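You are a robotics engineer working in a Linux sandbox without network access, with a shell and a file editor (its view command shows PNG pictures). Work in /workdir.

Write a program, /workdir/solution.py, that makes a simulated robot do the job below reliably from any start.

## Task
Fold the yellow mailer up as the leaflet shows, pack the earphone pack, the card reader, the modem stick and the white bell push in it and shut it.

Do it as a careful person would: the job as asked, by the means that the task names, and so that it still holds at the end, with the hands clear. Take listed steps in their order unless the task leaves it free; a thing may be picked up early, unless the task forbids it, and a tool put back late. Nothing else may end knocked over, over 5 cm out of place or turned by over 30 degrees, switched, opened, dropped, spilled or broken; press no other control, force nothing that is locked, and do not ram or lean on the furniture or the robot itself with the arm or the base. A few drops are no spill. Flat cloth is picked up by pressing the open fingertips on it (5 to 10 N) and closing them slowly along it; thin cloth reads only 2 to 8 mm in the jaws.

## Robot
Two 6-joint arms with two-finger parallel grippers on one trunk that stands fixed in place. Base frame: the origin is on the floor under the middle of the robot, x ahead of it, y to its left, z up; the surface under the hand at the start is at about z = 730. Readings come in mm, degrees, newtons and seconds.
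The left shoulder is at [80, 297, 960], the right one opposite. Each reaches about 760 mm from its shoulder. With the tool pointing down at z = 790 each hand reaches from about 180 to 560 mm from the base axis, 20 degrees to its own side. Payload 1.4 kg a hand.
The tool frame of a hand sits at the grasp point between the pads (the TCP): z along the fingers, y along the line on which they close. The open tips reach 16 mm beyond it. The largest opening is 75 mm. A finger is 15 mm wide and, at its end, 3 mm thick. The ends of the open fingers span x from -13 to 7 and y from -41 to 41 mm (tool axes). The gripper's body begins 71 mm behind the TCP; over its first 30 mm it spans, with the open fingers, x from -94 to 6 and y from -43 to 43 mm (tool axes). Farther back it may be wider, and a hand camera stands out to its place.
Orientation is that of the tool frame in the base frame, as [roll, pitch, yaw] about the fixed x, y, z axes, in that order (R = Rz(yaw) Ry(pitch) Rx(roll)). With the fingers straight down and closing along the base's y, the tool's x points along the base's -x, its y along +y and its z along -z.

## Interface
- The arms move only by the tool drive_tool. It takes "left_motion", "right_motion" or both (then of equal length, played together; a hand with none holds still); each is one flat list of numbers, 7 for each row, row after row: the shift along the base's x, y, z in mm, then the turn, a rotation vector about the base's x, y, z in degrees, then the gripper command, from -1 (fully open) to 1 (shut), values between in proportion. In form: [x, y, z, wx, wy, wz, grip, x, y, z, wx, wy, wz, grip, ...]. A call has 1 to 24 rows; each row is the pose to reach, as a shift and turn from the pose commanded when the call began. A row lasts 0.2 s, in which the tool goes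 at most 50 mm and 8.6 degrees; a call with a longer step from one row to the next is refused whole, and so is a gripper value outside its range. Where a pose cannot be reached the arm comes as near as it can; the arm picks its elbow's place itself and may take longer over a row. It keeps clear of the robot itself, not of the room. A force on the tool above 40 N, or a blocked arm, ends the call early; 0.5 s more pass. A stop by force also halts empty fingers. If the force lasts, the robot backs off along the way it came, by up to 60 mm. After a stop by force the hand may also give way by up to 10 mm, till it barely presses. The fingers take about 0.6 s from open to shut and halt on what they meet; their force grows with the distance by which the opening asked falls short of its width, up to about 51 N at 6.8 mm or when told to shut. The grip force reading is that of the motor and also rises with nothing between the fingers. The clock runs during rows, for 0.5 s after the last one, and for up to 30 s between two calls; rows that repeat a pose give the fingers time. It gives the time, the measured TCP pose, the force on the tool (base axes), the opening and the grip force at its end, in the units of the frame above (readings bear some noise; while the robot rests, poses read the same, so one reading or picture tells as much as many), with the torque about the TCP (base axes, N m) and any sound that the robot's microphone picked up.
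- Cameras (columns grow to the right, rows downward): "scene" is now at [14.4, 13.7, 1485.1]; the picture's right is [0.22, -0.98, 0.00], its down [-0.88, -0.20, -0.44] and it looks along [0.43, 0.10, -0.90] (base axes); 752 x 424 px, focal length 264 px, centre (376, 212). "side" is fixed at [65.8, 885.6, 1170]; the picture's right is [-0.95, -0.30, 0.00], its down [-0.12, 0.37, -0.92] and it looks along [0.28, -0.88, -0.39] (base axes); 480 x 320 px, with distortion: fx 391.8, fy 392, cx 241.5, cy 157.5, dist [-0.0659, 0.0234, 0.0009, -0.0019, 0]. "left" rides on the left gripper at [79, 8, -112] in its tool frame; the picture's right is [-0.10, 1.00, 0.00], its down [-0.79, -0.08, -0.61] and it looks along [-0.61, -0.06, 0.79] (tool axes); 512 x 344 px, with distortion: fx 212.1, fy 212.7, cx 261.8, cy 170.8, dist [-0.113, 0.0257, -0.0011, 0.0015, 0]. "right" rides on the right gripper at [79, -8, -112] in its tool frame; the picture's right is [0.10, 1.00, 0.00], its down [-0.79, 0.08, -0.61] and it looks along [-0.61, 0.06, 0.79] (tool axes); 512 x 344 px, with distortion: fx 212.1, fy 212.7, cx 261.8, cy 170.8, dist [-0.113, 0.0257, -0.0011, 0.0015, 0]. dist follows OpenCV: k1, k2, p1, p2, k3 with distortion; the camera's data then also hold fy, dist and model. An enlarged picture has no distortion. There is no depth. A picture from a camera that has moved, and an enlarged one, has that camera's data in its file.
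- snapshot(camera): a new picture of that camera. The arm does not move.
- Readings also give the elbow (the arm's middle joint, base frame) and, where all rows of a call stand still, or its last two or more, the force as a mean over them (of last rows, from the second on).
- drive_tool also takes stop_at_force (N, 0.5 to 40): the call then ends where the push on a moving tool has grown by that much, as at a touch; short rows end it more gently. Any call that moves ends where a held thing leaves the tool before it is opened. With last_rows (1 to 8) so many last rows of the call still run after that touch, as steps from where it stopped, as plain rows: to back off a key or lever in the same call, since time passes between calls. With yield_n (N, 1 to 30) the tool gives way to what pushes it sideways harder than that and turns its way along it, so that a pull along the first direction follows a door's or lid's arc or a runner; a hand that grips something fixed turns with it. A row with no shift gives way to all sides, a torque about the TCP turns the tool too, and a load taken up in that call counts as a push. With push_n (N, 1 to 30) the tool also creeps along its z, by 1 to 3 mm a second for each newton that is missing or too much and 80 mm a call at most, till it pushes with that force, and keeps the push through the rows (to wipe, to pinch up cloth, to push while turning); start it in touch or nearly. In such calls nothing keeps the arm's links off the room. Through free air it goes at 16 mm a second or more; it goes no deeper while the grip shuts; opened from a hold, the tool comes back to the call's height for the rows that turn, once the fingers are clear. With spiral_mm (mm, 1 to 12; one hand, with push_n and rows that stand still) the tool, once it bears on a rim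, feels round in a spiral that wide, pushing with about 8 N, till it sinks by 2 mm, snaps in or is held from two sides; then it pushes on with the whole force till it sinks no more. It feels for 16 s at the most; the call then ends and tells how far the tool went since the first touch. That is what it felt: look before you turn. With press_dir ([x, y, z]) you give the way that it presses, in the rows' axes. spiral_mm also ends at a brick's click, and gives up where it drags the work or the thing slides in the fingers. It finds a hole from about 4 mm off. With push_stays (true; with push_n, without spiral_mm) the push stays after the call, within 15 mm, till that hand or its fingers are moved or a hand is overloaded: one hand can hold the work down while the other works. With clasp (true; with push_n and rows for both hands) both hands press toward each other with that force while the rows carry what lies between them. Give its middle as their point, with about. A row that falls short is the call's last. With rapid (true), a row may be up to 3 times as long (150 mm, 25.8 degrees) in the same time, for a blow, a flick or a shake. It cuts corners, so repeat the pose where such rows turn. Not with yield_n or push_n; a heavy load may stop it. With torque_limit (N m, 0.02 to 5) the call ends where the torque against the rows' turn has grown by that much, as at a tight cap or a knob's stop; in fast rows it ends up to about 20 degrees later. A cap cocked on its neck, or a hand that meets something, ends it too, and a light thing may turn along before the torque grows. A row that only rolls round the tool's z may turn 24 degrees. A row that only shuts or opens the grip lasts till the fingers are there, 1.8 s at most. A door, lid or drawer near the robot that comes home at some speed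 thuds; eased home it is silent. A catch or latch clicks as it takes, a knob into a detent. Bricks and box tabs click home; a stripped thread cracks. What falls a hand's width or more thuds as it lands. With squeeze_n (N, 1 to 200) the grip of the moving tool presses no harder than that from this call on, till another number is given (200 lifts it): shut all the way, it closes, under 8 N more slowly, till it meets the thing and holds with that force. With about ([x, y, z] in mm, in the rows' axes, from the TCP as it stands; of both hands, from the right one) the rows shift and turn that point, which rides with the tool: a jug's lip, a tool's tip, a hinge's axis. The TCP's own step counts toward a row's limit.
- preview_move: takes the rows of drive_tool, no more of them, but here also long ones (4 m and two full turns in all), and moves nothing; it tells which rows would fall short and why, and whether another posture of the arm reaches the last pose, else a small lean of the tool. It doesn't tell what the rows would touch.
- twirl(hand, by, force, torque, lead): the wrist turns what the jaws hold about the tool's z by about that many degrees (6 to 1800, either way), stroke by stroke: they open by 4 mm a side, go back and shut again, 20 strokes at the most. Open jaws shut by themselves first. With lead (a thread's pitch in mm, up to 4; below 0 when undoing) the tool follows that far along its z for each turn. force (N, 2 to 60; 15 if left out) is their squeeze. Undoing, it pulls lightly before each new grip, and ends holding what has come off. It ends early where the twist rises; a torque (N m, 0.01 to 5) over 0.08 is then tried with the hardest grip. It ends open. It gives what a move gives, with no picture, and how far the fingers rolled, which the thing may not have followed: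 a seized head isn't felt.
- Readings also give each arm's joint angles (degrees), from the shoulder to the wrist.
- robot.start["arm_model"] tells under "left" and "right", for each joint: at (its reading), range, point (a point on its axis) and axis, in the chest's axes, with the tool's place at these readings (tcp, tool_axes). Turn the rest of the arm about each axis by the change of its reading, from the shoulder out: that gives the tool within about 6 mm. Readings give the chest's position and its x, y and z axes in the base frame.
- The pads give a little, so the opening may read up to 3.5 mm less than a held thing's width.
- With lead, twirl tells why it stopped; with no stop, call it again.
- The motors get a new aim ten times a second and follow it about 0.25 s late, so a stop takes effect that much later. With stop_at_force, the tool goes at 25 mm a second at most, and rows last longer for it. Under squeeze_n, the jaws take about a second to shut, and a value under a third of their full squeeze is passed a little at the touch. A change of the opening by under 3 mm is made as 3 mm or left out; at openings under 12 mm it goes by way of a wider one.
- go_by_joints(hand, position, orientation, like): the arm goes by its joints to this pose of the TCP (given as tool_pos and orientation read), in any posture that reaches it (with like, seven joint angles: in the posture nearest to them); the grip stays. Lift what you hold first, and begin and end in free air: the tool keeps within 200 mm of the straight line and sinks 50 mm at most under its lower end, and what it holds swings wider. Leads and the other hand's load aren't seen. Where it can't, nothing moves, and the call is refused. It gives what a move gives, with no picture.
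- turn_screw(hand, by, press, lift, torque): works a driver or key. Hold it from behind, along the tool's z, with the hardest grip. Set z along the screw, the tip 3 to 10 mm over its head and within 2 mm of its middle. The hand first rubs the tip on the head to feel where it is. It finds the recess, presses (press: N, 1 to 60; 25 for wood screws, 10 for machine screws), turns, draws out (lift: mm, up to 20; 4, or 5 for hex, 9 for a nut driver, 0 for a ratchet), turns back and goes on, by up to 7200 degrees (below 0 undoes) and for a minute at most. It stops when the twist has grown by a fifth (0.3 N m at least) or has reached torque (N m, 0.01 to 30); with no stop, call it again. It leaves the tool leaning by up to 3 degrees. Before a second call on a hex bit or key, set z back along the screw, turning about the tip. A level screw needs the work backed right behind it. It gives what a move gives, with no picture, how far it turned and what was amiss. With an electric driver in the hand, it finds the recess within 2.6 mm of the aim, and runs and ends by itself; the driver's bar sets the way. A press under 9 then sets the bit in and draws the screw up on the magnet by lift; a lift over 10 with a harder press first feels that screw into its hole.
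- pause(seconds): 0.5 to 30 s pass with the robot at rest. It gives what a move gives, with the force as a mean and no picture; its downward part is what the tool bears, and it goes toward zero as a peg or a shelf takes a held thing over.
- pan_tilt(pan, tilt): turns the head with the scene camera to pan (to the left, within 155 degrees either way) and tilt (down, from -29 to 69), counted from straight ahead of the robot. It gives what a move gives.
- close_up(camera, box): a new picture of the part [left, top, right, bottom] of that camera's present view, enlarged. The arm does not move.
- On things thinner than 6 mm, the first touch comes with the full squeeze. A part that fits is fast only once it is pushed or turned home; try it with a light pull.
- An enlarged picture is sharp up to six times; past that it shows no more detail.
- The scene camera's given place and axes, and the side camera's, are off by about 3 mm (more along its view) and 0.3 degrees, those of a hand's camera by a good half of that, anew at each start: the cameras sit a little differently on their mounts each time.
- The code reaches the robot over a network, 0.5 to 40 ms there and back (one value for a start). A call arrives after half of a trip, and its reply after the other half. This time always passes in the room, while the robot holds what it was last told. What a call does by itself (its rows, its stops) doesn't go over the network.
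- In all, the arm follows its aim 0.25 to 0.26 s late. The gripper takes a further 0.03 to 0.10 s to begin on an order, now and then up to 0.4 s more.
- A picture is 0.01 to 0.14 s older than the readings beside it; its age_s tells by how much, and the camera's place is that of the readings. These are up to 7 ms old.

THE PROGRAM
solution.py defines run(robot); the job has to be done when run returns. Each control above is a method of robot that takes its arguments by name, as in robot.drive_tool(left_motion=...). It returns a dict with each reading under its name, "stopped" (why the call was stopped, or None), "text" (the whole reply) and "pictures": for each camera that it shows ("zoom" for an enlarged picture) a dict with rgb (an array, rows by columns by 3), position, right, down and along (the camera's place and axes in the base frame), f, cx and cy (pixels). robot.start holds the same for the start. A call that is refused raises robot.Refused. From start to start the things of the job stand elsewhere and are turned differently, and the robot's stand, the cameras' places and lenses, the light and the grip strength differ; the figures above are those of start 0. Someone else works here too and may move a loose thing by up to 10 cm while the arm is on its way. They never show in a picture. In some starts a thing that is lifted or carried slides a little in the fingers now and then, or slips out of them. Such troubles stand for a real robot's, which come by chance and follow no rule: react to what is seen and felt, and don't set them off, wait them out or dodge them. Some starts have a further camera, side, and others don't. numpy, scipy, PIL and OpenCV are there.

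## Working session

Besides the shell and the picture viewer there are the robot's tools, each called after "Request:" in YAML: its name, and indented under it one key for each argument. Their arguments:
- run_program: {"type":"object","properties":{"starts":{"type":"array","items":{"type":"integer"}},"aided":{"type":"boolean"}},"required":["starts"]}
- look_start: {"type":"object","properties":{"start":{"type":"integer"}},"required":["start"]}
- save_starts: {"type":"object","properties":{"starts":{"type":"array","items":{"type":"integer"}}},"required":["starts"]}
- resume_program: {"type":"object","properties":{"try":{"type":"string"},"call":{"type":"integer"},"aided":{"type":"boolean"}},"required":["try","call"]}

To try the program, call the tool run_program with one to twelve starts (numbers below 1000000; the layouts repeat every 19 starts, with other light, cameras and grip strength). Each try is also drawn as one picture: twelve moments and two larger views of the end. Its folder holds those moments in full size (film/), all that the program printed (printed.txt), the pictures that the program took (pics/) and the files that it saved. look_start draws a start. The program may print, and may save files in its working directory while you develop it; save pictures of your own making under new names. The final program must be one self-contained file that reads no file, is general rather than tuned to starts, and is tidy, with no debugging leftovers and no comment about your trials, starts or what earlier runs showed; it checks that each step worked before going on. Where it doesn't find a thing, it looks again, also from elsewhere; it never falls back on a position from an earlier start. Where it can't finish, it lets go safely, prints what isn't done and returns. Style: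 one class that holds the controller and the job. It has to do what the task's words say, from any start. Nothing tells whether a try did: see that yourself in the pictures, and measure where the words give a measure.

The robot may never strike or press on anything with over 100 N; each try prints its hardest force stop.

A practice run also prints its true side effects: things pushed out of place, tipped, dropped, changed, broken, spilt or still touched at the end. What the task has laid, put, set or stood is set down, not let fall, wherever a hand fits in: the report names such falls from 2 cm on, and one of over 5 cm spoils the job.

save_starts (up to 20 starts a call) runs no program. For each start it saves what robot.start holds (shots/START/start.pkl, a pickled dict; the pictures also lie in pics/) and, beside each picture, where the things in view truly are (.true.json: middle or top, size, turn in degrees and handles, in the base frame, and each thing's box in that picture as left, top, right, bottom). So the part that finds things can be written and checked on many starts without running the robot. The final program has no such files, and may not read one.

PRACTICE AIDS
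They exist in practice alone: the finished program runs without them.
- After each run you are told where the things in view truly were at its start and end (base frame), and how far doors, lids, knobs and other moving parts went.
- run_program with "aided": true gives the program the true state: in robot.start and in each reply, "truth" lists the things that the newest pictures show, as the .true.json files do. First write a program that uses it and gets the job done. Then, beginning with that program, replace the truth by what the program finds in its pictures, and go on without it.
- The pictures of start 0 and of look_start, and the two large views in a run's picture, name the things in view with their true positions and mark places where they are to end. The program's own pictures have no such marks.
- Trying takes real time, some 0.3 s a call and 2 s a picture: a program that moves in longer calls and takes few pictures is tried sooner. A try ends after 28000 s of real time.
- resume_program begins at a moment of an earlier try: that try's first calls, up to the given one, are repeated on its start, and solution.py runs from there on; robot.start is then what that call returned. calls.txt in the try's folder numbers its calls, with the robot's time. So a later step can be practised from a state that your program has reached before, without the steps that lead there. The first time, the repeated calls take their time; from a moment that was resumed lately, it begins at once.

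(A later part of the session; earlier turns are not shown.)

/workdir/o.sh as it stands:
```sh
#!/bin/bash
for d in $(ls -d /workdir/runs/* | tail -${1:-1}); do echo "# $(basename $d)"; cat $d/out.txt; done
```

Request:
run_program:
  starts: [7,4,17]
  aided: true

```text
start 7: the program ran to its end; ended at 48 s after 47 calls; force stops 0; side effects: none; picture: runs/059_start7/film.png
truly, at the start (base frame, mm): yellow mailer middle [236.0, -48.0, 731.0], turned -115.0 degrees; earphone pack middle [321.0, -312.0, 738.0], turned -74.0 degrees; yellow mailer inside top [240.0, -50.0, 733.0], turned -115.0 degrees; card reader middle [200.0, -342.0, 738.0], turned -95.0 degrees; modem stick middle [410.0, 236.0, 738.0], turned 118.0 degrees; white bell push middle [465.0, 358.0, 739.0], turned 92.0 degrees; yellow mailer left wall top middle [305.0, 102.0, 731.0], turned to 0.0 degrees (shut 90.0, open 0.0); yellow mailer left inner wall middle [319.0, 133.0, 731.0], turned to 0.0 degrees (shut 90.0, open 0.0); yellow mailer left outer wall middle [290.0, 70.0, 731.0], turned to 0.0 degrees (shut 90.0, open 0.0); yellow mailer left back ear middle [371.0, 25.0, 731.0], turned to 0.0 degrees (shut 90.0, open 0.0); yellow mailer left front ear middle [204.0, 101.0, 731.0], turned to -0.0 degrees (shut 90.0, open 0.0); yellow mailer right back ear middle [269.0, -197.0, 731.0], turned to 0.0 degrees (shut 90.0, open 0.0); yellow mailer back wall middle [321.0, -87.0, 731.0], turned to -0.0 degrees (shut 90.0, open 0.0); yellow mailer right lid wing middle [359.0, -225.0, 731.0], turned to 0.0 degrees (shut 90.0, open 0.0); yellow mailer lid middle [404.0, -125.0, 731.0], turned to -0.0 degrees (shut 90.0, open 0.0); yellow mailer right outer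 wall middle [182.0, -166.0, 731.0], turned to 0.0 degrees (shut 90.0, open 0.0)
truly, at the end (base frame, mm): yellow mailer middle [294.0, -73.0, 732.0], turned -124.0 degrees; earphone pack middle [321.0, -312.0, 738.0], turned -74.0 degrees; yellow mailer inside top [298.0, -76.0, 733.0], turned -124.0 degrees; card reader middle [200.0, -342.0, 738.0], turned -95.0 degrees; modem stick middle [410.0, 236.0, 738.0], turned 118.0 degrees; white bell push middle [465.0, 358.0, 739.0], turned 92.0 degrees; yellow mailer right lid wing middle [388.0, -268.0, 732.0], turned to -0.0 degrees (shut 90.0, open 0.0); yellow mailer right back ear middle [303.0, -226.0, 732.0], turned to 0.0 degrees (shut 90.0, open 0.0); yellow mailer right inner wall middle [184.0, -239.0, 732.0], turned to 0.0 degrees (shut 90.0, open 0.0); yellow mailer right wall top middle [203.0, -211.0, 732.0], turned to 0.0 degrees (shut 90.0, open 0.0); yellow mailer right outer wall middle [222.0, -182.0, 732.0], turned to 0.0 degrees (shut 90.0, open 0.0); yellow mailer lid middle [448.0, -175.0, 732.0], turned to 0.0 degrees (shut 90.0, open 0.0); yellow mailer back wall middle [372.0, -125.0, 732.0], turned to 0.0 degrees (shut 90.0, open 0.0); yellow mailer tuck flap middle [521.0, -224.0, 732.0], turned to -0.0 degrees (shut 90.0, open 0.0); yellow mailer right front ear middle [150.0, -125.0, 732.0], turned to 0.0 degrees (shut 90.0, open 0.0); yellow mailer left front ear middle [286.0, 79.0, 732.0], turned to 0.0 degrees (shut 90.0, open 0.0)
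truly, parts that move: yellow mailer left wall top turns from 90 (shut) to 0 (open) degrees: 0 at the start, 0 to 0 on the way, 0 at the end; yellow mailer left inner wall turns from 90 (shut) to 0 (open) degrees: 0 at the start, 0 to 0 on the way, 0 at the end; yellow mailer left outer wall turns from 90 (shut) to 0 (open) degrees: 0 at the start, 0 to 0 on the way, -0 at the end; yellow mailer left back ear turns from 90 (shut) to 0 (open) degrees: 0 at the start, 0 to 0 on the way, 0 at the end; yellow mailer left front ear turns from 90 (shut) to 0 (open) degrees: -0 at the start, -0 to -0 on the way, 0 at the end; yellow mailer right back ear turns from 90 (shut) to 0 (open) degrees: 0 at the start, 0 to 0 on the way, 0 at the end; yellow mailer back wall turns from 90 (shut) to 0 (open) degrees: -0 at the start, -0 to -0 on the way, 0 at the end; yellow mailer right lid wing turns from 90 (shut) to 0 (open) degrees: 0 at the start, 0 to 0 on the way, -0 at the end

start 4: the program ran to its end; ended at 456 s after 286 calls; force stops 0; side effects: none; picture: runs/059_start4/film.png
truly, at the start (base frame, mm): yellow mailer middle [409.0, -74.0, 731.0], turned -95.0 degrees; earphone pack middle [264.0, -315.0, 738.0], turned -105.0 degrees; yellow mailer inside top [413.0, -74.0, 733.0], turned -95.0 degrees; card reader middle [438.0, -457.0, 738.0], turned -132.0 degrees; modem stick middle [370.0, 271.0, 738.0], turned -105.0 degrees; white bell push middle [521.0, 169.0, 739.0], turned 97.0 degrees; yellow mailer left front ear middle [328.0, 56.0, 731.0], turned to -0.0 degrees (shut 90.0, open 0.0); yellow mailer left wall top middle [423.0, 91.0, 731.0], turned to 0.0 degrees (shut 90.0, open 0.0); yellow mailer left outer wall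 middle [420.0, 56.0, 731.0], turned to 0.0 degrees (shut 90.0, open 0.0); yellow mailer left inner wall middle [425.0, 125.0, 731.0], turned to 0.0 degrees (shut 90.0, open 0.0); yellow mailer front wall middle [317.0, -66.0, 731.0], turned to 0.0 degrees (shut 90.0, open 0.0); yellow mailer right front ear middle [308.0, -188.0, 731.0], turned to -0.0 degrees (shut 90.0, open 0.0); yellow mailer left back ear middle [511.0, 41.0, 731.0], turned to 0.0 degrees (shut 90.0, open 0.0); yellow mailer right wall top middle [396.0, -238.0, 731.0], turned to 0.0 degrees (shut 90.0, open 0.0); yellow mailer right inner wall middle [393.0, -272.0, 731.0], turned to 0.0 degrees (shut 90.0, open 0.0); yellow mailer right outer wall middle [399.0, -203.0, 731.0], turned to 0.0 degrees (shut 90.0, open 0.0)
truly, at the end (base frame, mm): yellow mailer middle [376.0, -64.0, 731.0], turned -100.0 degrees; earphone pack middle [264.0, -315.0, 738.0], turned -105.0 degrees; yellow mailer inside top [380.0, -65.0, 733.0], turned -100.0 degrees; card reader middle [438.0, -457.0, 738.0], turned -132.0 degrees; modem stick middle [367.0, 255.0, 738.0], turned -114.0 degrees; white bell push middle [536.0, 180.0, 739.0], turned 123.0 degrees; yellow mailer right inner wall middle [342.0, -260.0, 732.0], turned to 0.1 degrees (shut 90.0, open 0.0); yellow mailer right wall top middle [348.0, -226.0, 732.0], turned to -0.2 degrees (shut 90.0, open 0.0); yellow mailer right lid wing middle [442.0, -187.0, 852.0], turned to 0.1 degrees (shut 90.0, open 0.0); yellow mailer right outer wall middle [354.0, -192.0, 732.0], turned to 0.0 degrees (shut 90.0, open 0.0); yellow mailer right front ear middle [320.0, -148.0, 767.0], turned to 95.6 degrees (shut 90.0, open 0.0); yellow mailer right back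 ear middle [404.0, -164.0, 769.0], turned to 92.0 degrees (shut 90.0, open 0.0); yellow mailer tuck flap middle [466.0, -79.0, 939.0], turned to 0.3 degrees (shut 90.0, open 0.0); yellow mailer lid middle [460.0, -78.0, 851.0], turned to 14.5 degrees (shut 90.0, open 0.0); yellow mailer left wall top middle [399.0, 71.0, 785.0], turned to 20.6 degrees (shut 90.0, open 0.0); yellow mailer left inner wall middle [396.0, 55.0, 814.0], turned to 49.9 degrees (shut 90.0, open 0.0)
truly, parts that move: yellow mailer left front ear turns from 90 (shut) to 0 (open) degrees: -0 at the start, -5.3 to 158.8 on the way, 93.1 at the end; yellow mailer left wall top turns from 90 (shut) to 0 (open) degrees: 0 at the start, -0.2 to 32.4 on the way, 20.6 at the end; yellow mailer left outer wall turns from 90 (shut) to 0 (open) degrees: 0 at the start, -1.6 to 93.2 on the way, 52.9 at the end; yellow mailer left inner wall turns from 90 (shut) to 0 (open) degrees: 0 at the start, 0 to 92 on the way, 49.9 at the end; yellow mailer front wall turns from 90 (shut) to 0 (open) degrees: 0 at the start, 0 to 137.3 on the way, 78.1 at the end; yellow mailer right front ear turns from 90 (shut) to 0 (open) degrees: -0 at the start, -5.3 to 162.5 on the way, 95.6 at the end; yellow mailer left back ear turns from 90 (shut) to 0 (open) degrees: 0 at the start, -1 to 152.4 on the way, 89.3 at the end; yellow mailer right wall top turns from 90 (shut) to 0 (open) degrees: 0 at the start, -0.2 to 0.3 on the way, -0.2 at the end

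start 17: the program ran to its end; ended at 432 s after 269 calls; force stops 0; side effects: none; picture: runs/059_start17/film.png
truly, at the start (base frame, mm): yellow mailer middle [308.0, -35.0, 731.0], turned -90.0 degrees; earphone pack middle [434.0, -368.0, 738.0], turned 27.0 degrees; yellow mailer inside top [312.0, -35.0, 733.0], turned -90.0 degrees; card reader middle [516.0, -239.0, 738.0], turned 56.0 degrees; modem stick middle [305.0, 356.0, 738.0], turned -66.0 degrees; white bell push middle [408.0, 220.0, 739.0], turned 103.0 degrees; yellow mailer right back ear middle [399.0, -158.0, 731.0], turned to 0.0 degrees (shut 90.0, open 0.0); yellow mailer right outer wall middle [307.0, -165.0, 731.0], turned to 0.0 degrees (shut 90.0, open 0.0); yellow mailer right wall top middle [307.0, -200.0, 731.0], turned to 0.0 degrees (shut 90.0, open 0.0); yellow mailer left wall top middle [309.0, 129.0, 731.0], turned to 0.0 degrees (shut 90.0, open 0.0); yellow mailer left inner wall middle [309.0, 164.0, 731.0], turned to 0.0 degrees (shut 90.0, open 0.0); yellow mailer left outer wall middle [309.0, 95.0, 731.0], turned to 0.0 degrees (shut 90.0, open 0.0); yellow mailer back wall middle [401.0, -36.0, 731.0], turned to -0.0 degrees (shut 90.0, open 0.0); yellow mailer right inner wall middle [307.0, -235.0, 731.0], turned to 0.0 degrees (shut 90.0, open 0.0); yellow mailer right lid wing middle [493.0, -147.0, 731.0], turned to 0.0 degrees (shut 90.0, open 0.0); yellow mailer left front ear middle [217.0, 88.0, 731.0], turned to -0.0 degrees (shut 90.0, open 0.0)
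truly, at the end (base frame, mm): yellow mailer middle [395.0, -31.0, 731.0], turned -122.0 degrees; earphone pack middle [434.0, -368.0, 738.0], turned 27.0 degrees; yellow mailer inside top [398.0, -34.0, 733.0], turned -122.0 degrees; card reader middle [481.0, -287.0, 738.0], turned 60.0 degrees; modem stick middle [305.0, 356.0, 738.0], turned -66.0 degrees; white bell push middle [434.0, 264.0, 739.0], turned 123.0 degrees; yellow mailer right lid wing middle [404.0, -168.0, 852.0], turned to 0.5 degrees (shut 90.0, open 0.0); yellow mailer right inner wall middle [289.0, -200.0, 732.0], turned to 0.2 degrees (shut 90.0, open 0.0); yellow mailer right wall top middle [307.0, -171.0, 732.0], turned to -0.2 degrees (shut 90.0, open 0.0); yellow mailer right back ear middle [383.0, -134.0, 769.0], turned to 93.2 degrees (shut 90.0, open 0.0); yellow mailer right outer wall middle [326.0, -141.0, 732.0], turned to 0.0 degrees (shut 90.0, open 0.0); yellow mailer right front ear middle [313.0, -89.0, 766.0], turned to 95.1 degrees (shut 90.0, open 0.0); yellow mailer tuck flap middle [463.0, -75.0, 939.0], turned to -0.6 degrees (shut 90.0, open 0.0); yellow mailer lid middle [463.0, -75.0, 851.0], turned to 18.2 degrees (shut 90.0, open 0.0); yellow mailer left inner wall middle [460.0, 72.0, 813.0], turned to 52.7 degrees (shut 90.0, open 0.0); yellow mailer left wall top middle [469.0, 86.0, 784.0], turned to 20.7 degrees (shut 90.0, open 0.0)
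truly, parts that move: yellow mailer right back ear turns from 90 (shut) to 0 (open) degrees: 0 at the start, -6.8 to 159.1 on the way, 93.2 at the end; yellow mailer right outer wall turns from 90 (shut) to 0 (open) degrees: 0 at the start, -0.1 to 2 on the way, 0 at the end; yellow mailer right wall top turns from 90 (shut) to 0 (open) degrees: 0 at the start, -0.2 to 0.1 on the way, -0.2 at the end; yellow mailer left wall top turns from 90 (shut) to 0 (open) degrees: 0 at the start, -0.2 to 29.1 on the way, 20.7 at the end; yellow mailer left inner wall turns from 90 (shut) to 0 (open) degrees: 0 at the start, 0 to 98.3 on the way, 52.7 at the end; yellow mailer left outer wall turns from 90 (shut) to 0 (open) degrees: 0 at the start, -0.3 to 91.1 on the way, 51.3 at the end; yellow mailer back wall turns from 90 (shut) to 0 (open) degrees: -0 at the start, -0 to 79.6 on the way, 72 at the end; yellow mailer right inner wall turns from 90 (shut) to 0 (open) degrees: 0 at the start, 0 to 0.3 on the way, 0.2 at the end
```

```bash
cd /workdir; ./o.sh 3 | cut -c1-150
```

```text
# 059_start17
31 == s0 t=26 M[308, -35, 731],0,t0 
32 look [303.6 -36.1  -0.1] M[308, -35, 731],0,t0 
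35 landed l [132.3 118.7  -1.1] F [0 0 5] o0 M[308, -35, 731],0,t0 
35 landed r [128.3 118.2   0.5] F [-3  2  8] o0 M[308, -35, 731],0,t0 
37 slid l [121.7 126.7   0.5] F [-3  4  6] o0 M[332, -40, 732],-30,t0 
37 slid r [144.9  91.6  -0.7] F [ 6 -3  8] o0 M[332, -40, 732],-30,t0 
41 settled l [145.6 113.6   2.7] F [-2  1 10] o0 M[340, -44, 732],-36,t0 
41 settled r [145.8  98.4  -1.8] F [ 1 -7 15] o0 M[340, -44, 732],-36,t0 
46 look [330.6 -43.1 -38.1] M[335, -42, 732],-38,t0 
46 == slid t=49 M[335, -42, 732],-38,t0 
49 hold r [107.6  26.3   5.5] F [ 0  1 22] o0 M[336, -42, 732],-38,t0 
51 table l [-137.4   79.7   -1. ] F [0 1 6] o66 M[336, -42, 732],-38,t0 
53 down 8 l [-124.4   80.2   -0.9] F [-5  0  6] o66 M[336, -42, 732],-38,t0 
54 pushed 12 l [-121.9   82.1    2.1] F [-7  1 -1] o67 M[336, -42, 732],-38,t0 
55 lift l [-114.6   81.6   49.3] F [-1  2  0] o67 M[338, -43, 746],-38,t13 ba=13 fr=5
56 lift l [-69.7  75.  115.7] F [ 1  1 -1] o66 M[336, -41, 736],-38,t4 ba=4
57 off l [-139.4   80.5   36.2] F [ 4 -1 -2] o66 M[336, -41, 736],-38,t4 ba=4
58 hook l [-120.1   72.2    8.2] F [-7 -3 -3] o45 M[337, -41, 736],-38,t4 ba=4 rou=1
59 shelf l [-84.6  68.4  67.3] F [0 2 4] o20 M[342, -44, 758],-38,t25 ba=24 fr=3 lou=1 rou=1
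60 pinched l [-76.8  67.7  77.8] F [1 1 3] o2 M[343, -45, 759],-38,t26 ba=26 fr=8 rou=1
61 stood l [-60.5  68.9  35.2] F [-8  0  6] o2 M[338, -41, 731],-38,t0 fr=91 rou=1
65 carried l [-59.9  65.8  36.3] F [1 0 2] o2 M[320, 0, 733],-1,t1 ba=6 fr=88 lbea=1 lou=1
68 hold r [104.   26.7   5.2] F [ 2  0 20] o0 M[318, 1, 732],-1,t0 fr=88
69 swung l [ 30.4  66.9 152.1] F [-7  0 -4] o2 M[359, 1, 790],-1,t70 ba=70 fr=24 rou=1
74 carried l [-58.7  65.   37.9] F [0 0 0] o2 M[379, -1, 733],0,t1 ba=29 fr=88 lbea=1
80 look [374.6  -2.1  -0.1] M[379, -1, 732],0,t0 lbea=1
80 == started t=116 M[379, -1, 732],0,t0 lbea=1
83 hold r [19.8 62.   5.2] F [ 0  2 22] o0 M[379, -1, 731],0,t0 ba=29 fr=55
93 creased 139 r47 [0.4 6.6] l [-27.1  49.2  33. ] F [-8  2  6] o36 M[379, -1, 731],0,t0 ba=29 fr=137 lbea=1 lfea=-5 rfea=-5
99 look [374.6  -1.1  -0.1] M[379, 0, 732],0,t0 lbea=1 lfea=-1 rfea=-1
102 hold r [ -4.5 197.4   5.5] F [-5  3 23] o75 M[379, 0, 732],0,t0 ba=29 fr=81 rfea=-1
111 creased 149 r146 [0.3 2.2] l [-62.2 104.6  78.4] F [-3  2  3] o40 M[379, 0, 732],0,t0 lfea=-1 lwi=10 rbea=-3 rfea=-1
117 look [374.6  -1.1  -0.1] M[379, 0, 732],0,t0 lfea=-1 lwi=1 rfea=-1
120 hold r [ -6.2 196.9   5.5] F [-1  3 21] o74 M[379, 0, 732],0,t0 ba=77 fr=81 li=6 rbea=-1 rfea=-1
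128 creased 149 r148 [0.9 1.1] l [-64.1 102.5  79.8] F [2 2 6] o40 M[379, 0, 732],0,t0 lfea=-1 lwi=7 li=18 rbea=-3 rfea=-1
134 look [374.6  -1.1  -0.1] M[379, 0, 732],0,t0 lfea=-1 lwi=1 rfea=-1
134 == s1 t=206 M[379, 0, 732],0,t0 lfea=-1 lwi=1 rfea=-1
137 hold r [ -4.4 195.6   5.4] F [-3  1 23] o75 M[379, 0, 732],0,t0 ba=77 fr=81 li=6 rbea=-1 rfea=-1
148 creased 160 r40 [-0.   1.1] l [-51.   58.2  31.6] F [-1  2  1] o0 M[379, 0, 732],0,t0 fr=74 lbea=-1 lfea=159 rbea=-1 rfea=-1
162 creased 161 r41 [-0.1  1.7] l [57.1 57.  47.1] F [-6  5  1] o0 M[379, 0, 732],0,t0 ba=64 lbea=152 lfea=94 lwi=1 li=6 rfea=-1
168 look [374.6  -1.1  -0.1] M[379, 0, 732],0,t0 lfea=94 rbea=-1 rfea=-1
171 hold l [ -5.5 196.9   3.2] F [ 1  1 20] o75 M[379, 0, 732],0,t0 ba=64 fr=73 lbea=89 lfea=94 lwi=1 li=6
182 creased 158 r42 [0.4 0.9] r [-52.1  56.8  31.5] F [-3  4  1] o0 M[380, 0, 732],0,t0 fr=74 lbea=89 lfea=94 rbea=-1 rfea=161
196 creased 160 r41 [-0.1  1.5] r [66.2 57.7 44.6] F [-6  6  2] o0 M[380, 0, 732],0,t0 ba=62 lfea=94 li=6 rbea=159 rfea=95
202 look [375.6  -1.1  -0.1] M[380, 0, 732],0,t0 lfea=94 lwi=1 rfea=95
202 == s2 t=310 M[380, 0, 732],0,t0 lfea=94 lwi=1 rfea=95
206 lifted r [-47.7  45.9  86.8] F [-5  2 -1] o2 M[382, -1, 757],0,t24 ba=62 fr=74 lbea=89 lfea=94 rbea=94 rfea=95
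210 down r [-63.9  50.   35.9] F [-1  2 12] o2 M[380, -7, 732],-1,t0 fr=89 lbea=89 lfea=94 lin=6 lou=12 lto=7 rbea=94 rfea=95
211 up l [ 14.1 101.4 110.6] F [-1  2  4] o70 M[380, -7, 732],-2,t0 fr=89 lbea=89 lfea=94 lin=6 lou=85 lto=7 lwi=1 rbea=94 rfea=95
212 b90 l [17.5 48.4 67.6] F [-4  5  6] o58 M[380, -7, 731],-2,t0 ba=62 fr=89 lbea=95 lfea=100 lin=69 lou=91 lto=29 lwi=1 rfea=95
217 back r [ 66.3 112.4 148.4] F [ 2  2 -2] o40 M[364, -8, 732],-14,t0 fr=88 lbea=94 lfea=99 lin=76 lou=91 lto=26 lwi=1 li=20
218 b170 l [58.7 68.6 62.6] F [-7  3 20] o22 M[403, -32, 731],-17,t0 fr=88 lbea=92 lfea=110 lin=98 lou=91 lto=9 lwi=1 li=42
220 clamped l [59.7 59.5 66.2] F [-1  0 13] o20 M[403, -32, 731],-17,t0 ba=63 fr=81 lbea=92 lfea=94 lin=94 lou=90 lto=13 lwi=1 li=19
225 squeezed l [48.8 86.8 50.1] F [-1  2  4] o0 M[410, -26, 732],-6,t0 fr=87 lbea=93 lfea=95 lin=53 lou=90 lto=22 lwi=1 rbea=93 rfea=95
228 == first t=357 M[408, -61, 731],-2,t0 ba=65 fr=77 lbea=89 lfea=93 lin=52 lou=58 lto=21 lwi=1 rbea=93 rfea=94
229 lifted l [26.8 96.7 62.2] F [ 5 -5 -3] o0 M[407, -64, 731],-1,t0 ba=65 fr=77 lbea=89 lfea=93 lin=52 lou=52 lto=21 lwi=1 rbea=93 rfea=94
233 down l [ -7.1 118.8   4. ] F [-2  1  1] o0 M[407, -64, 731],-1,t0 lbea=89 lfea=93 lin=53 lou=52 lto=21 rbea=93 rfea=94
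234 up r [ 17.1 100.1 112.9] F [ 0  0 -1] o70 M[400, -45, 732],-10,t0 fr=77 lfea=93 lin=53 lou=51 lto=21 rbea=93 rfea=114
235 b90 r [ 6.8 53.8 55.3] F [-4  3  2] o58 M[386, -29, 731],-19,t0 ba=67 fr=76 lfea=93 lin=53 lou=51 lto=21 rbea=93 rfea=109
236 b170 r [ 6.5 87.5  7.3] F [-1  0  5] o19 M[385, -27, 731],-20,t0 ba=67 fr=76 lfea=93 lin=53 lou=51 lto=21 rbea=93 rfea=112
238 squeezed r [ 11.  100.5   7.9] F [-1  0  7] o2 M[390, -29, 733],-22,t1 ba=68 fr=77 lfea=93 lou=50 lto=21 rbea=93 rfea=118 rou=1
241 seat 4 r [25.6 97.5 11.6] F [0 1 6] o0 M[390, -27, 733],-21,t1 ba=68 fr=78 lfea=93 lin=52 lou=50 lto=21 rbea=93 rfea=116 rou=1
244 seat 10 r [23.9 99.9  8.6] F [ 3 -1 10] o0 M[385, -26, 732],-20,t0 ba=68 fr=83 lfea=93 lin=52 lou=50 lto=21 rbea=93 rfea=115
247 seat 14 r [20.7 98.   7.5] F [ 2 -1 16] o0 M[384, -27, 731],-21,t0 ba=70 fr=84 lfea=93 lin=53 lou=50 lto=21 rbea=93 rfea=117
250 seat 18 r [20.  96.3  7.1] F [ 1  1 21] o0 M[383, -27, 732],-21,t0 ba=70 fr=84 lfea=93 lin=53 lou=50 lto=21 rbea=93 rfea=119
251 == second t=403 M[375, -32, 736],-23,t3 ba=70 fr=84 lfea=93 lin=53 lou=50 lto=21 rbea=93 rfea=117
254 seat 4 l [ 16.5 100.9   4.5] F [-2  3  7] o0 M[379, -40, 736],-28,t4 ba=70 fr=83 lfea=93 lin=53 lou=52 lto=21 rbea=93 rfea=122
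257 seat 10 l [12.3 96.1  2.9] F [-6  1 16] o0 M[379, -41, 736],-29,t4 ba=70 fr=84 lfea=93 lin=53 lou=52 lto=21 rbea=93 rfea=122
260 seat 14 l [11.7 95.6  1.8] F [-7  1 22] o0 M[379, -41, 736],-29,t4 ba=70 fr=83 lfea=93 lin=53 lou=52 lto=21 rbea=93 rfea=122
263 seat 18 l [11.2 95.9  0.5] F [-8  2 26] o0 M[379, -41, 736],-29,t4 ba=70 fr=83 lfea=93 lin=53 lou=52 lto=21 rbea=93 rfea=122
269 look [390.6 -32.1 -32.1] M[395, -31, 731],-32,t0 lin=53 lto=21 li=18 rbea=93 rfea=95
269 UNFINISHED rolling the side walls did not work
269 end t=432 real=876
# 059_start4
31 == s0 t=27 M[409, -74, 731],-5,t0 
32 look [407.1 -74.5  -4.7] M[409, -74, 731],-5,t0 
32 == slid t=27 M[409, -74, 731],-5,t0 
35 hold r [105.3  25.9   3.7] F [-3  2 20] o0 M[409, -74, 732],-5,t0 
37 table l [-133.9   81.4   -0.4] F [ 5 -4  6] o64 M[409, -74, 732],-5,t0 
39 down 8 l [-121.4   82.1   -0.5] F [-1 -4  8] o64 M[409, -73, 732],-5,t0 
40 pushed 12 l [-119.6   81.4   -0.1] F [-5 -4  1] o65 M[409, -73, 732],-5,t0 
41 lift l [-114.5   82.8   40.4] F [-3 -4 -2] o64 M[411, -73, 743],-5,t11 ba=11 fr=4
42 lift l [-93.   83.7  95.8] F [-1 -4  1] o64 M[418, -73, 761],-5,t29 ba=28 fr=6
43 off l [-136.2   82.    38. ] F [ 4 -3 -2] o64 M[410, -72, 736],-5,t5 ba=4 fr=1
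44 hook l [-115.7   68.4    8.7] F [-4  2 -3] o45 M[410, -72, 737],-5,t5 ba=5
45 shelf l [-84.5  67.4  68. ] F [-1  1  2] o20 M[416, -72, 757],-6,t24 ba=24 fr=3 rou=1
46 pinched l [-79.8  66.8  75.6] F [0 0 2] o2 M[416, -72, 758],-6,t25 ba=24 fr=9
47 stood l [-58.6  66.7  39.4] F [-7  3  6] o2 M[411, -72, 731],-6,t0 fr=90
54 carried l [-55.7  63.3  39.9] F [ 5 -6  8] o2 M[383, -5, 735],-1,t2 ba=5 fr=86 lbea=1 lou=2
57 hold r [102.2  26.4   3.9] F [-2  2 20] o0 M[381, -2, 731],-2,t0 fr=86
58 swung l [ 29.   60.7 153.3] F [-9  1 -2] o2 M[418, -3, 788],-2,t67 ba=67 fr=28 lou=2 rou=2
64 carried l [-58.6  65.5  39.6] F [2 2 7] o2 M[381, 5, 731],1,t0 ba=28 fr=88 lbea=1 lin=2 lou=2 lto=3 lwi=1
70 look [378.1   3.5   1.3] M[380, 4, 732],1,t0 lbea=1 lin=1 lto=1 rbea=1
70 == started t=97 M[380, 4, 732],1,t0 lbea=1 lin=1 lto=1 rbea=1
73 hold r [16.3 61.5  4.2] F [ 0  2 22] o0 M[380, 4, 731],1,t0 ba=28 fr=54 rbea=1 rwi=1
83 creased 139 r46 [0.9 6.2] l [-27.3  47.3  32.7] F [-8  1  6] o35 M[380, 4, 731],1,t0 ba=28 fr=137 lbea=1 lfea=-5 lto=1 rbea=1 rfea=-5
89 look [378.1   3.5   1.3] M[380, 4, 732],1,t0 lbea=1 lfea=-1 lin=1 lto=1 rbea=1 rfea=-1
92 hold r [ -5.  196.9   4.5] F [-3  2 22] o75 M[380, 4, 732],1,t0 ba=28 fr=81 lin=1 rbea=1 rfea=-1 rwi=1
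101 creased 150 r148 [0.4 1.9] l [-65.5 105.6  77.1] F [2 2 4] o40 M[379, 4, 732],1,t0 lfea=-1 lwi=10 rbea=-3 rfea=-1 rwi=1
107 look [377.1   3.5   1.3] M[379, 4, 732],1,t0 lfea=-1 lin=1 lto=1 lwi=1 rfea=-1 rwi=1
110 hold r [ -5.1 196.3   4.6] F [-4  1 22] o75 M[379, 4, 732],1,t0 ba=76 fr=81 lin=1 li=8 rbea=-1 rfea=-1 rwi=1
118 creased 149 r148 [0.5 1. ] l [-65.2 102.2  78.5] F [2 1 4] o40 M[379, 4, 732],1,t0 lfea=-1 lwi=7 li=21 rbea=-3 rfea=-1 rwi=1
124 look [377.1   3.5   1.3] M[379, 4, 732],1,t0 lfea=-1 lin=1 lto=1 lwi=1 rfea=-1 rwi=1
124 == s1 t=188 M[379, 4, 732],1,t0 lfea=-1 lin=1 lto=1 lwi=1 rfea=-1 rwi=1
127 hold r [ -3.6 197.    4.5] F [ 0  1 21] o75 M[379, 4, 732],1,t0 ba=75 fr=81 lin=1 li=8 rbea=-1 rfea=-1 rwi=1
138 creased 159 r40 [0.  0.9] l [-49.7  58.4  29.5] F [-3  4  2] o0 M[379, 4, 732],1,t0 fr=75 lbea=-1 lfea=159 rbea=-1 rfea=-1
152 creased 160 r42 [0.1 1. ] l [56.5 56.3 44.4] F [-4  5  2] o0 M[379, 4, 732],1,t0 ba=64 lbea=152 lfea=94 lwi=1 li=8 rfea=-1
158 look [377.1   4.5   1.3] M[379, 5, 732],1,t0 lbea=90 lfea=94 lwi=1 rfea=-1
161 hold l [ -5.5 196.6   5.6] F [-1  0 21] o75 M[380, 5, 732],1,t0 ba=64 fr=72 lbea=90 lfea=94 lwi=1 li=8
172 creased 160 r41 [-0.1  0.9] r [-53.3  57.4  31.2] F [-2  4  2] o0 M[380, 5, 732],1,t0 fr=73 lbea=90 lfea=94 rbea=-1 rfea=162
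193 creased 65 r34 [3. 5.] r [ 67.9 111.1  84.5] F [ 0 17  6] o0 M[380, 7, 751],1,t11 lbea=90 lfea=93 lou=12 rbea=20 rwi=5
199 look [378.1   3.5   1.3] M[380, 4, 732],1,t0 lfea=93 lwi=-1 rfea=96
202 hold l [ -4.3 195.3   5.2] F [ 0  2 23] o75 M[380, 4, 732],1,t0 ba=78 fr=72 lbea=89 lfea=93 lwi=-1 li=7
213 creased 159 r41 [-0.1  1.4] r [64.6 57.4 45.1] F [-6  5  1] o0 M[380, 4, 732],1,t0 ba=62 lfea=93 li=7 rbea=157 rfea=96
219 look [378.1   3.5   1.3] M[380, 4, 732],1,t0 lbea=89 lfea=93 lwi=-1 rfea=96
219 == s2 t=332 M[380, 4, 732],1,t0 lbea=89 lfea=93 lwi=-1 rfea=96
223 lifted r [-46.9  42.9  87.4] F [-6  3  0] o2 M[382, 5, 758],1,t24 ba=62 fr=74 lbea=89 lfea=93 rbea=93 rfea=96
227 down r [-64.1  50.2  34.9] F [-1  3 15] o2 M[380, -3, 732],0,t0 fr=89 lbea=89 lfea=93 lin=6 lou=11 lto=7 rbea=93 rfea=96
228 up l [ 15.9  99.8 112.8] F [-2  2  4] o70 M[380, -3, 732],0,t0 fr=89 lbea=89 lfea=93 lin=6 lou=85 lto=7 lwi=-1 rbea=93 rfea=96
229 b90 l [17.8 46.5 67.5] F [-2  4  6] o56 M[380, -4, 731],0,t0 ba=62 fr=88 lbea=95 lfea=96 lin=69 lou=91 lto=29 lwi=-1 rfea=96
234 back r [ 64.2 108.8 147.9] F [ 9  1 -1] o40 M[362, 0, 733],-13,t1 ba=63 fr=85 lbea=94 lfea=95 lin=74 lou=91 lto=26 lwi=-1 li=20
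235 b170 l [60.2 62.5 65.9] F [-4  1 18] o20 M[384, -26, 731],-20,t0 ba=63 lbea=95 lfea=111 lin=92 lou=92 lto=13 lwi=-1 li=29
237 clamped l [39.9 86.7 41.2] F [1 2 9] o0 M[382, -29, 731],-19,t0 ba=72 fr=81 lbea=97 lfea=104 lin=51 lou=92 lto=25 lwi=-1 li=15
242 squeezed l [ 27.  102.6  29. ] F [-2  5  1] o0 M[389, -18, 731],-2,t0 fr=90 lbea=94 lfea=108 lin=50 lou=91 lto=27 lwi=-1 rbea=92 rfea=95
245 == first t=380 M[395, -51, 731],3,t0 ba=72 fr=81 lbea=90 lfea=94 lin=50 lou=60 lto=21 lwi=-1 li=15 rfea=95
246 lifted l [21.2 95.5 49.7] F [ 1 -3 -3] o0 M[395, -53, 731],4,t0 ba=72 fr=81 lbea=90 lfea=93 lin=50 lou=53 lto=21 lwi=-1 li=15 rfea=95
250 down l [ -2.  111.3   4. ] F [2 0 4] o0 M[395, -56, 731],5,t0 lbea=90 lfea=93 lin=52 lou=50 lto=21 rbea=92 rfea=95
251 up r [ 16.6  98.7 112.6] F [-2  2  0] o70 M[390, -41, 731],-1,t0 fr=79 lbea=90 lfea=93 lin=50 lou=50 lto=21 rbea=92 rfea=122
252 b90 r [ 7.4 53.1 54.2] F [-2  2  1] o58 M[383, -38, 731],-5,t0 ba=72 fr=75 lbea=90 lfea=93 lin=51 lou=51 lto=21 rbea=92 rfea=133
253 b170 r [ 8.4 85.6  7. ] F [ 0 -1  3] o19 M[382, -37, 731],-5,t0 ba=72 fr=73 lbea=90 lfea=93 lin=51 lou=52 lto=21 rbea=92 rfea=151
255 squeezed r [ 9.6 95.3  6.9] F [ 0 -2  4] o0 M[381, -37, 731],-6,t0 ba=72 fr=73 lbea=90 lfea=93 lin=50 lou=53 lto=21 rbea=92 rfea=154
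258 seat 4 r [20.  96.2  7.9] F [-1  1  7] o0 M[379, -37, 731],-7,t0 ba=72 fr=72 lbea=90 lfea=93 lin=50 lou=53 lto=21 rbea=92 rfea=149
261 seat 10 r [19.4 94.6  7. ] F [-1  0 12] o0 M[368, -46, 731],-9,t0 ba=72 fr=80 lbea=89 lfea=93 lin=50 lou=52 lto=21 rbea=92 rfea=141
264 seat 14 r [16.7 94.2  6. ] F [-5  2 18] o0 M[368, -47, 731],-9,t0 ba=72 fr=78 lbea=89 lfea=93 lin=50 lou=52 lto=21 rbea=92 rfea=96
267 seat 18 r [14.6 94.8  5.1] F [-6  1 24] o0 M[369, -49, 731],-9,t0 ba=72 fr=78 lbea=89 lfea=93 lin=50 lou=52 lto=21 rbea=92 rfea=96
268 == second t=426 M[368, -50, 731],-9,t0 ba=72 fr=78 lbea=89 lfea=93 lin=50 lou=52 lto=21 rbea=92 rfea=96
271 seat 4 l [ 15.  100.1   4.4] F [-3  1  8] o0 M[374, -61, 731],-9,t0 ba=72 fr=78 lbea=89 lfea=93 lin=50 lou=53 lto=21 rbea=92 rfea=96
274 seat 10 l [13.3 94.5  3.8] F [-2  0 11] o0 M[375, -62, 731],-9,t0 ba=72 fr=78 lbea=89 lfea=93 lin=50 lou=53 lto=21 rbea=92 rfea=96
277 seat 14 l [10.7 95.4  3.5] F [-5  1 18] o0 M[375, -62, 731],-10,t0 ba=72 fr=78 lbea=89 lfea=93 lin=50 lou=53 lto=21 rbea=92 rfea=96
280 seat 18 l [ 9.  94.7  2.7] F [-7  1 23] o0 M[376, -63, 731],-10,t0 ba=72 fr=78 lbea=89 lfea=93 lin=50 lou=53 lto=21 rbea=92 rfea=96
286 look [374.1 -64.5  -9.7] M[376, -64, 731],-10,t0 lin=50 lto=21 li=14 rbea=92 rfea=96
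286 UNFINISHED rolling the side walls did not work
286 end t=456 real=864
# 059_start7
31 == s0 t=27 M[236, -48, 731],-25,t0 
32 look [240.3 -50.3 -24.4] M[236, -48, 731],-25,t0 
35 landed l [131.1 119.7  -0.6] F [5 0 5] o0 M[236, -48, 731],-25,t0 
35 landed r [131.  120.9   1.1] F [2 0 7] o0 M[236, -48, 731],-25,t0 
37 slid l [142.1 118.4   3.7] F [4 0 6] o0 M[291, -60, 732],-38,t0 
37 slid r [123.4 123.4   1.3] F [-6  4  7] o0 M[291, -60, 732],-38,t0 
41 settled l [140.  121.2   1.4] F [-4 -1 11] o0 M[295, -74, 732],-33,t0 
41 settled r [138.1 116.6   0.7] F [0 3 8] o0 M[295, -74, 732],-33,t0 
46 look [298.3 -75.3 -33.4] M[294, -73, 732],-34,t0 
46 ^^^^^^^^^^^
               for hand, aim in aims.items()}, speed=2)
               ^^^^^^^^^^^^^^^^^^^^^^^^^^^^^^^^^^^^^^^^
  File "solution.py", line 359, in move
    self.drive({hand: path + path[-1:] * wait for hand, path in rows.items()}, **options)
    ~~~~~~~~~~^^^^^^^^^^^^^^^^^^^^^^^^^^^^^^^^^^^^^^^^^^^^^^^^^^^^^^^^^^^^^^^^^^^^^^^^^^^
  File "solution.py", line 371, in drive
    reply = self.call('drive_tool', **motions, rapid='push_n' not in options, **options)
  File "solution.py", line 1064, in call
    r=super().call(control,**a);s.n+=1
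  File "solution.py", line 283, in call
    reply = getattr(self.robot, control)(**arguments)
           ~~~~~~~~~~~~^^
Refused: row 9 steps farther than a row can; nothing moved

46 end t=48 real=83
```

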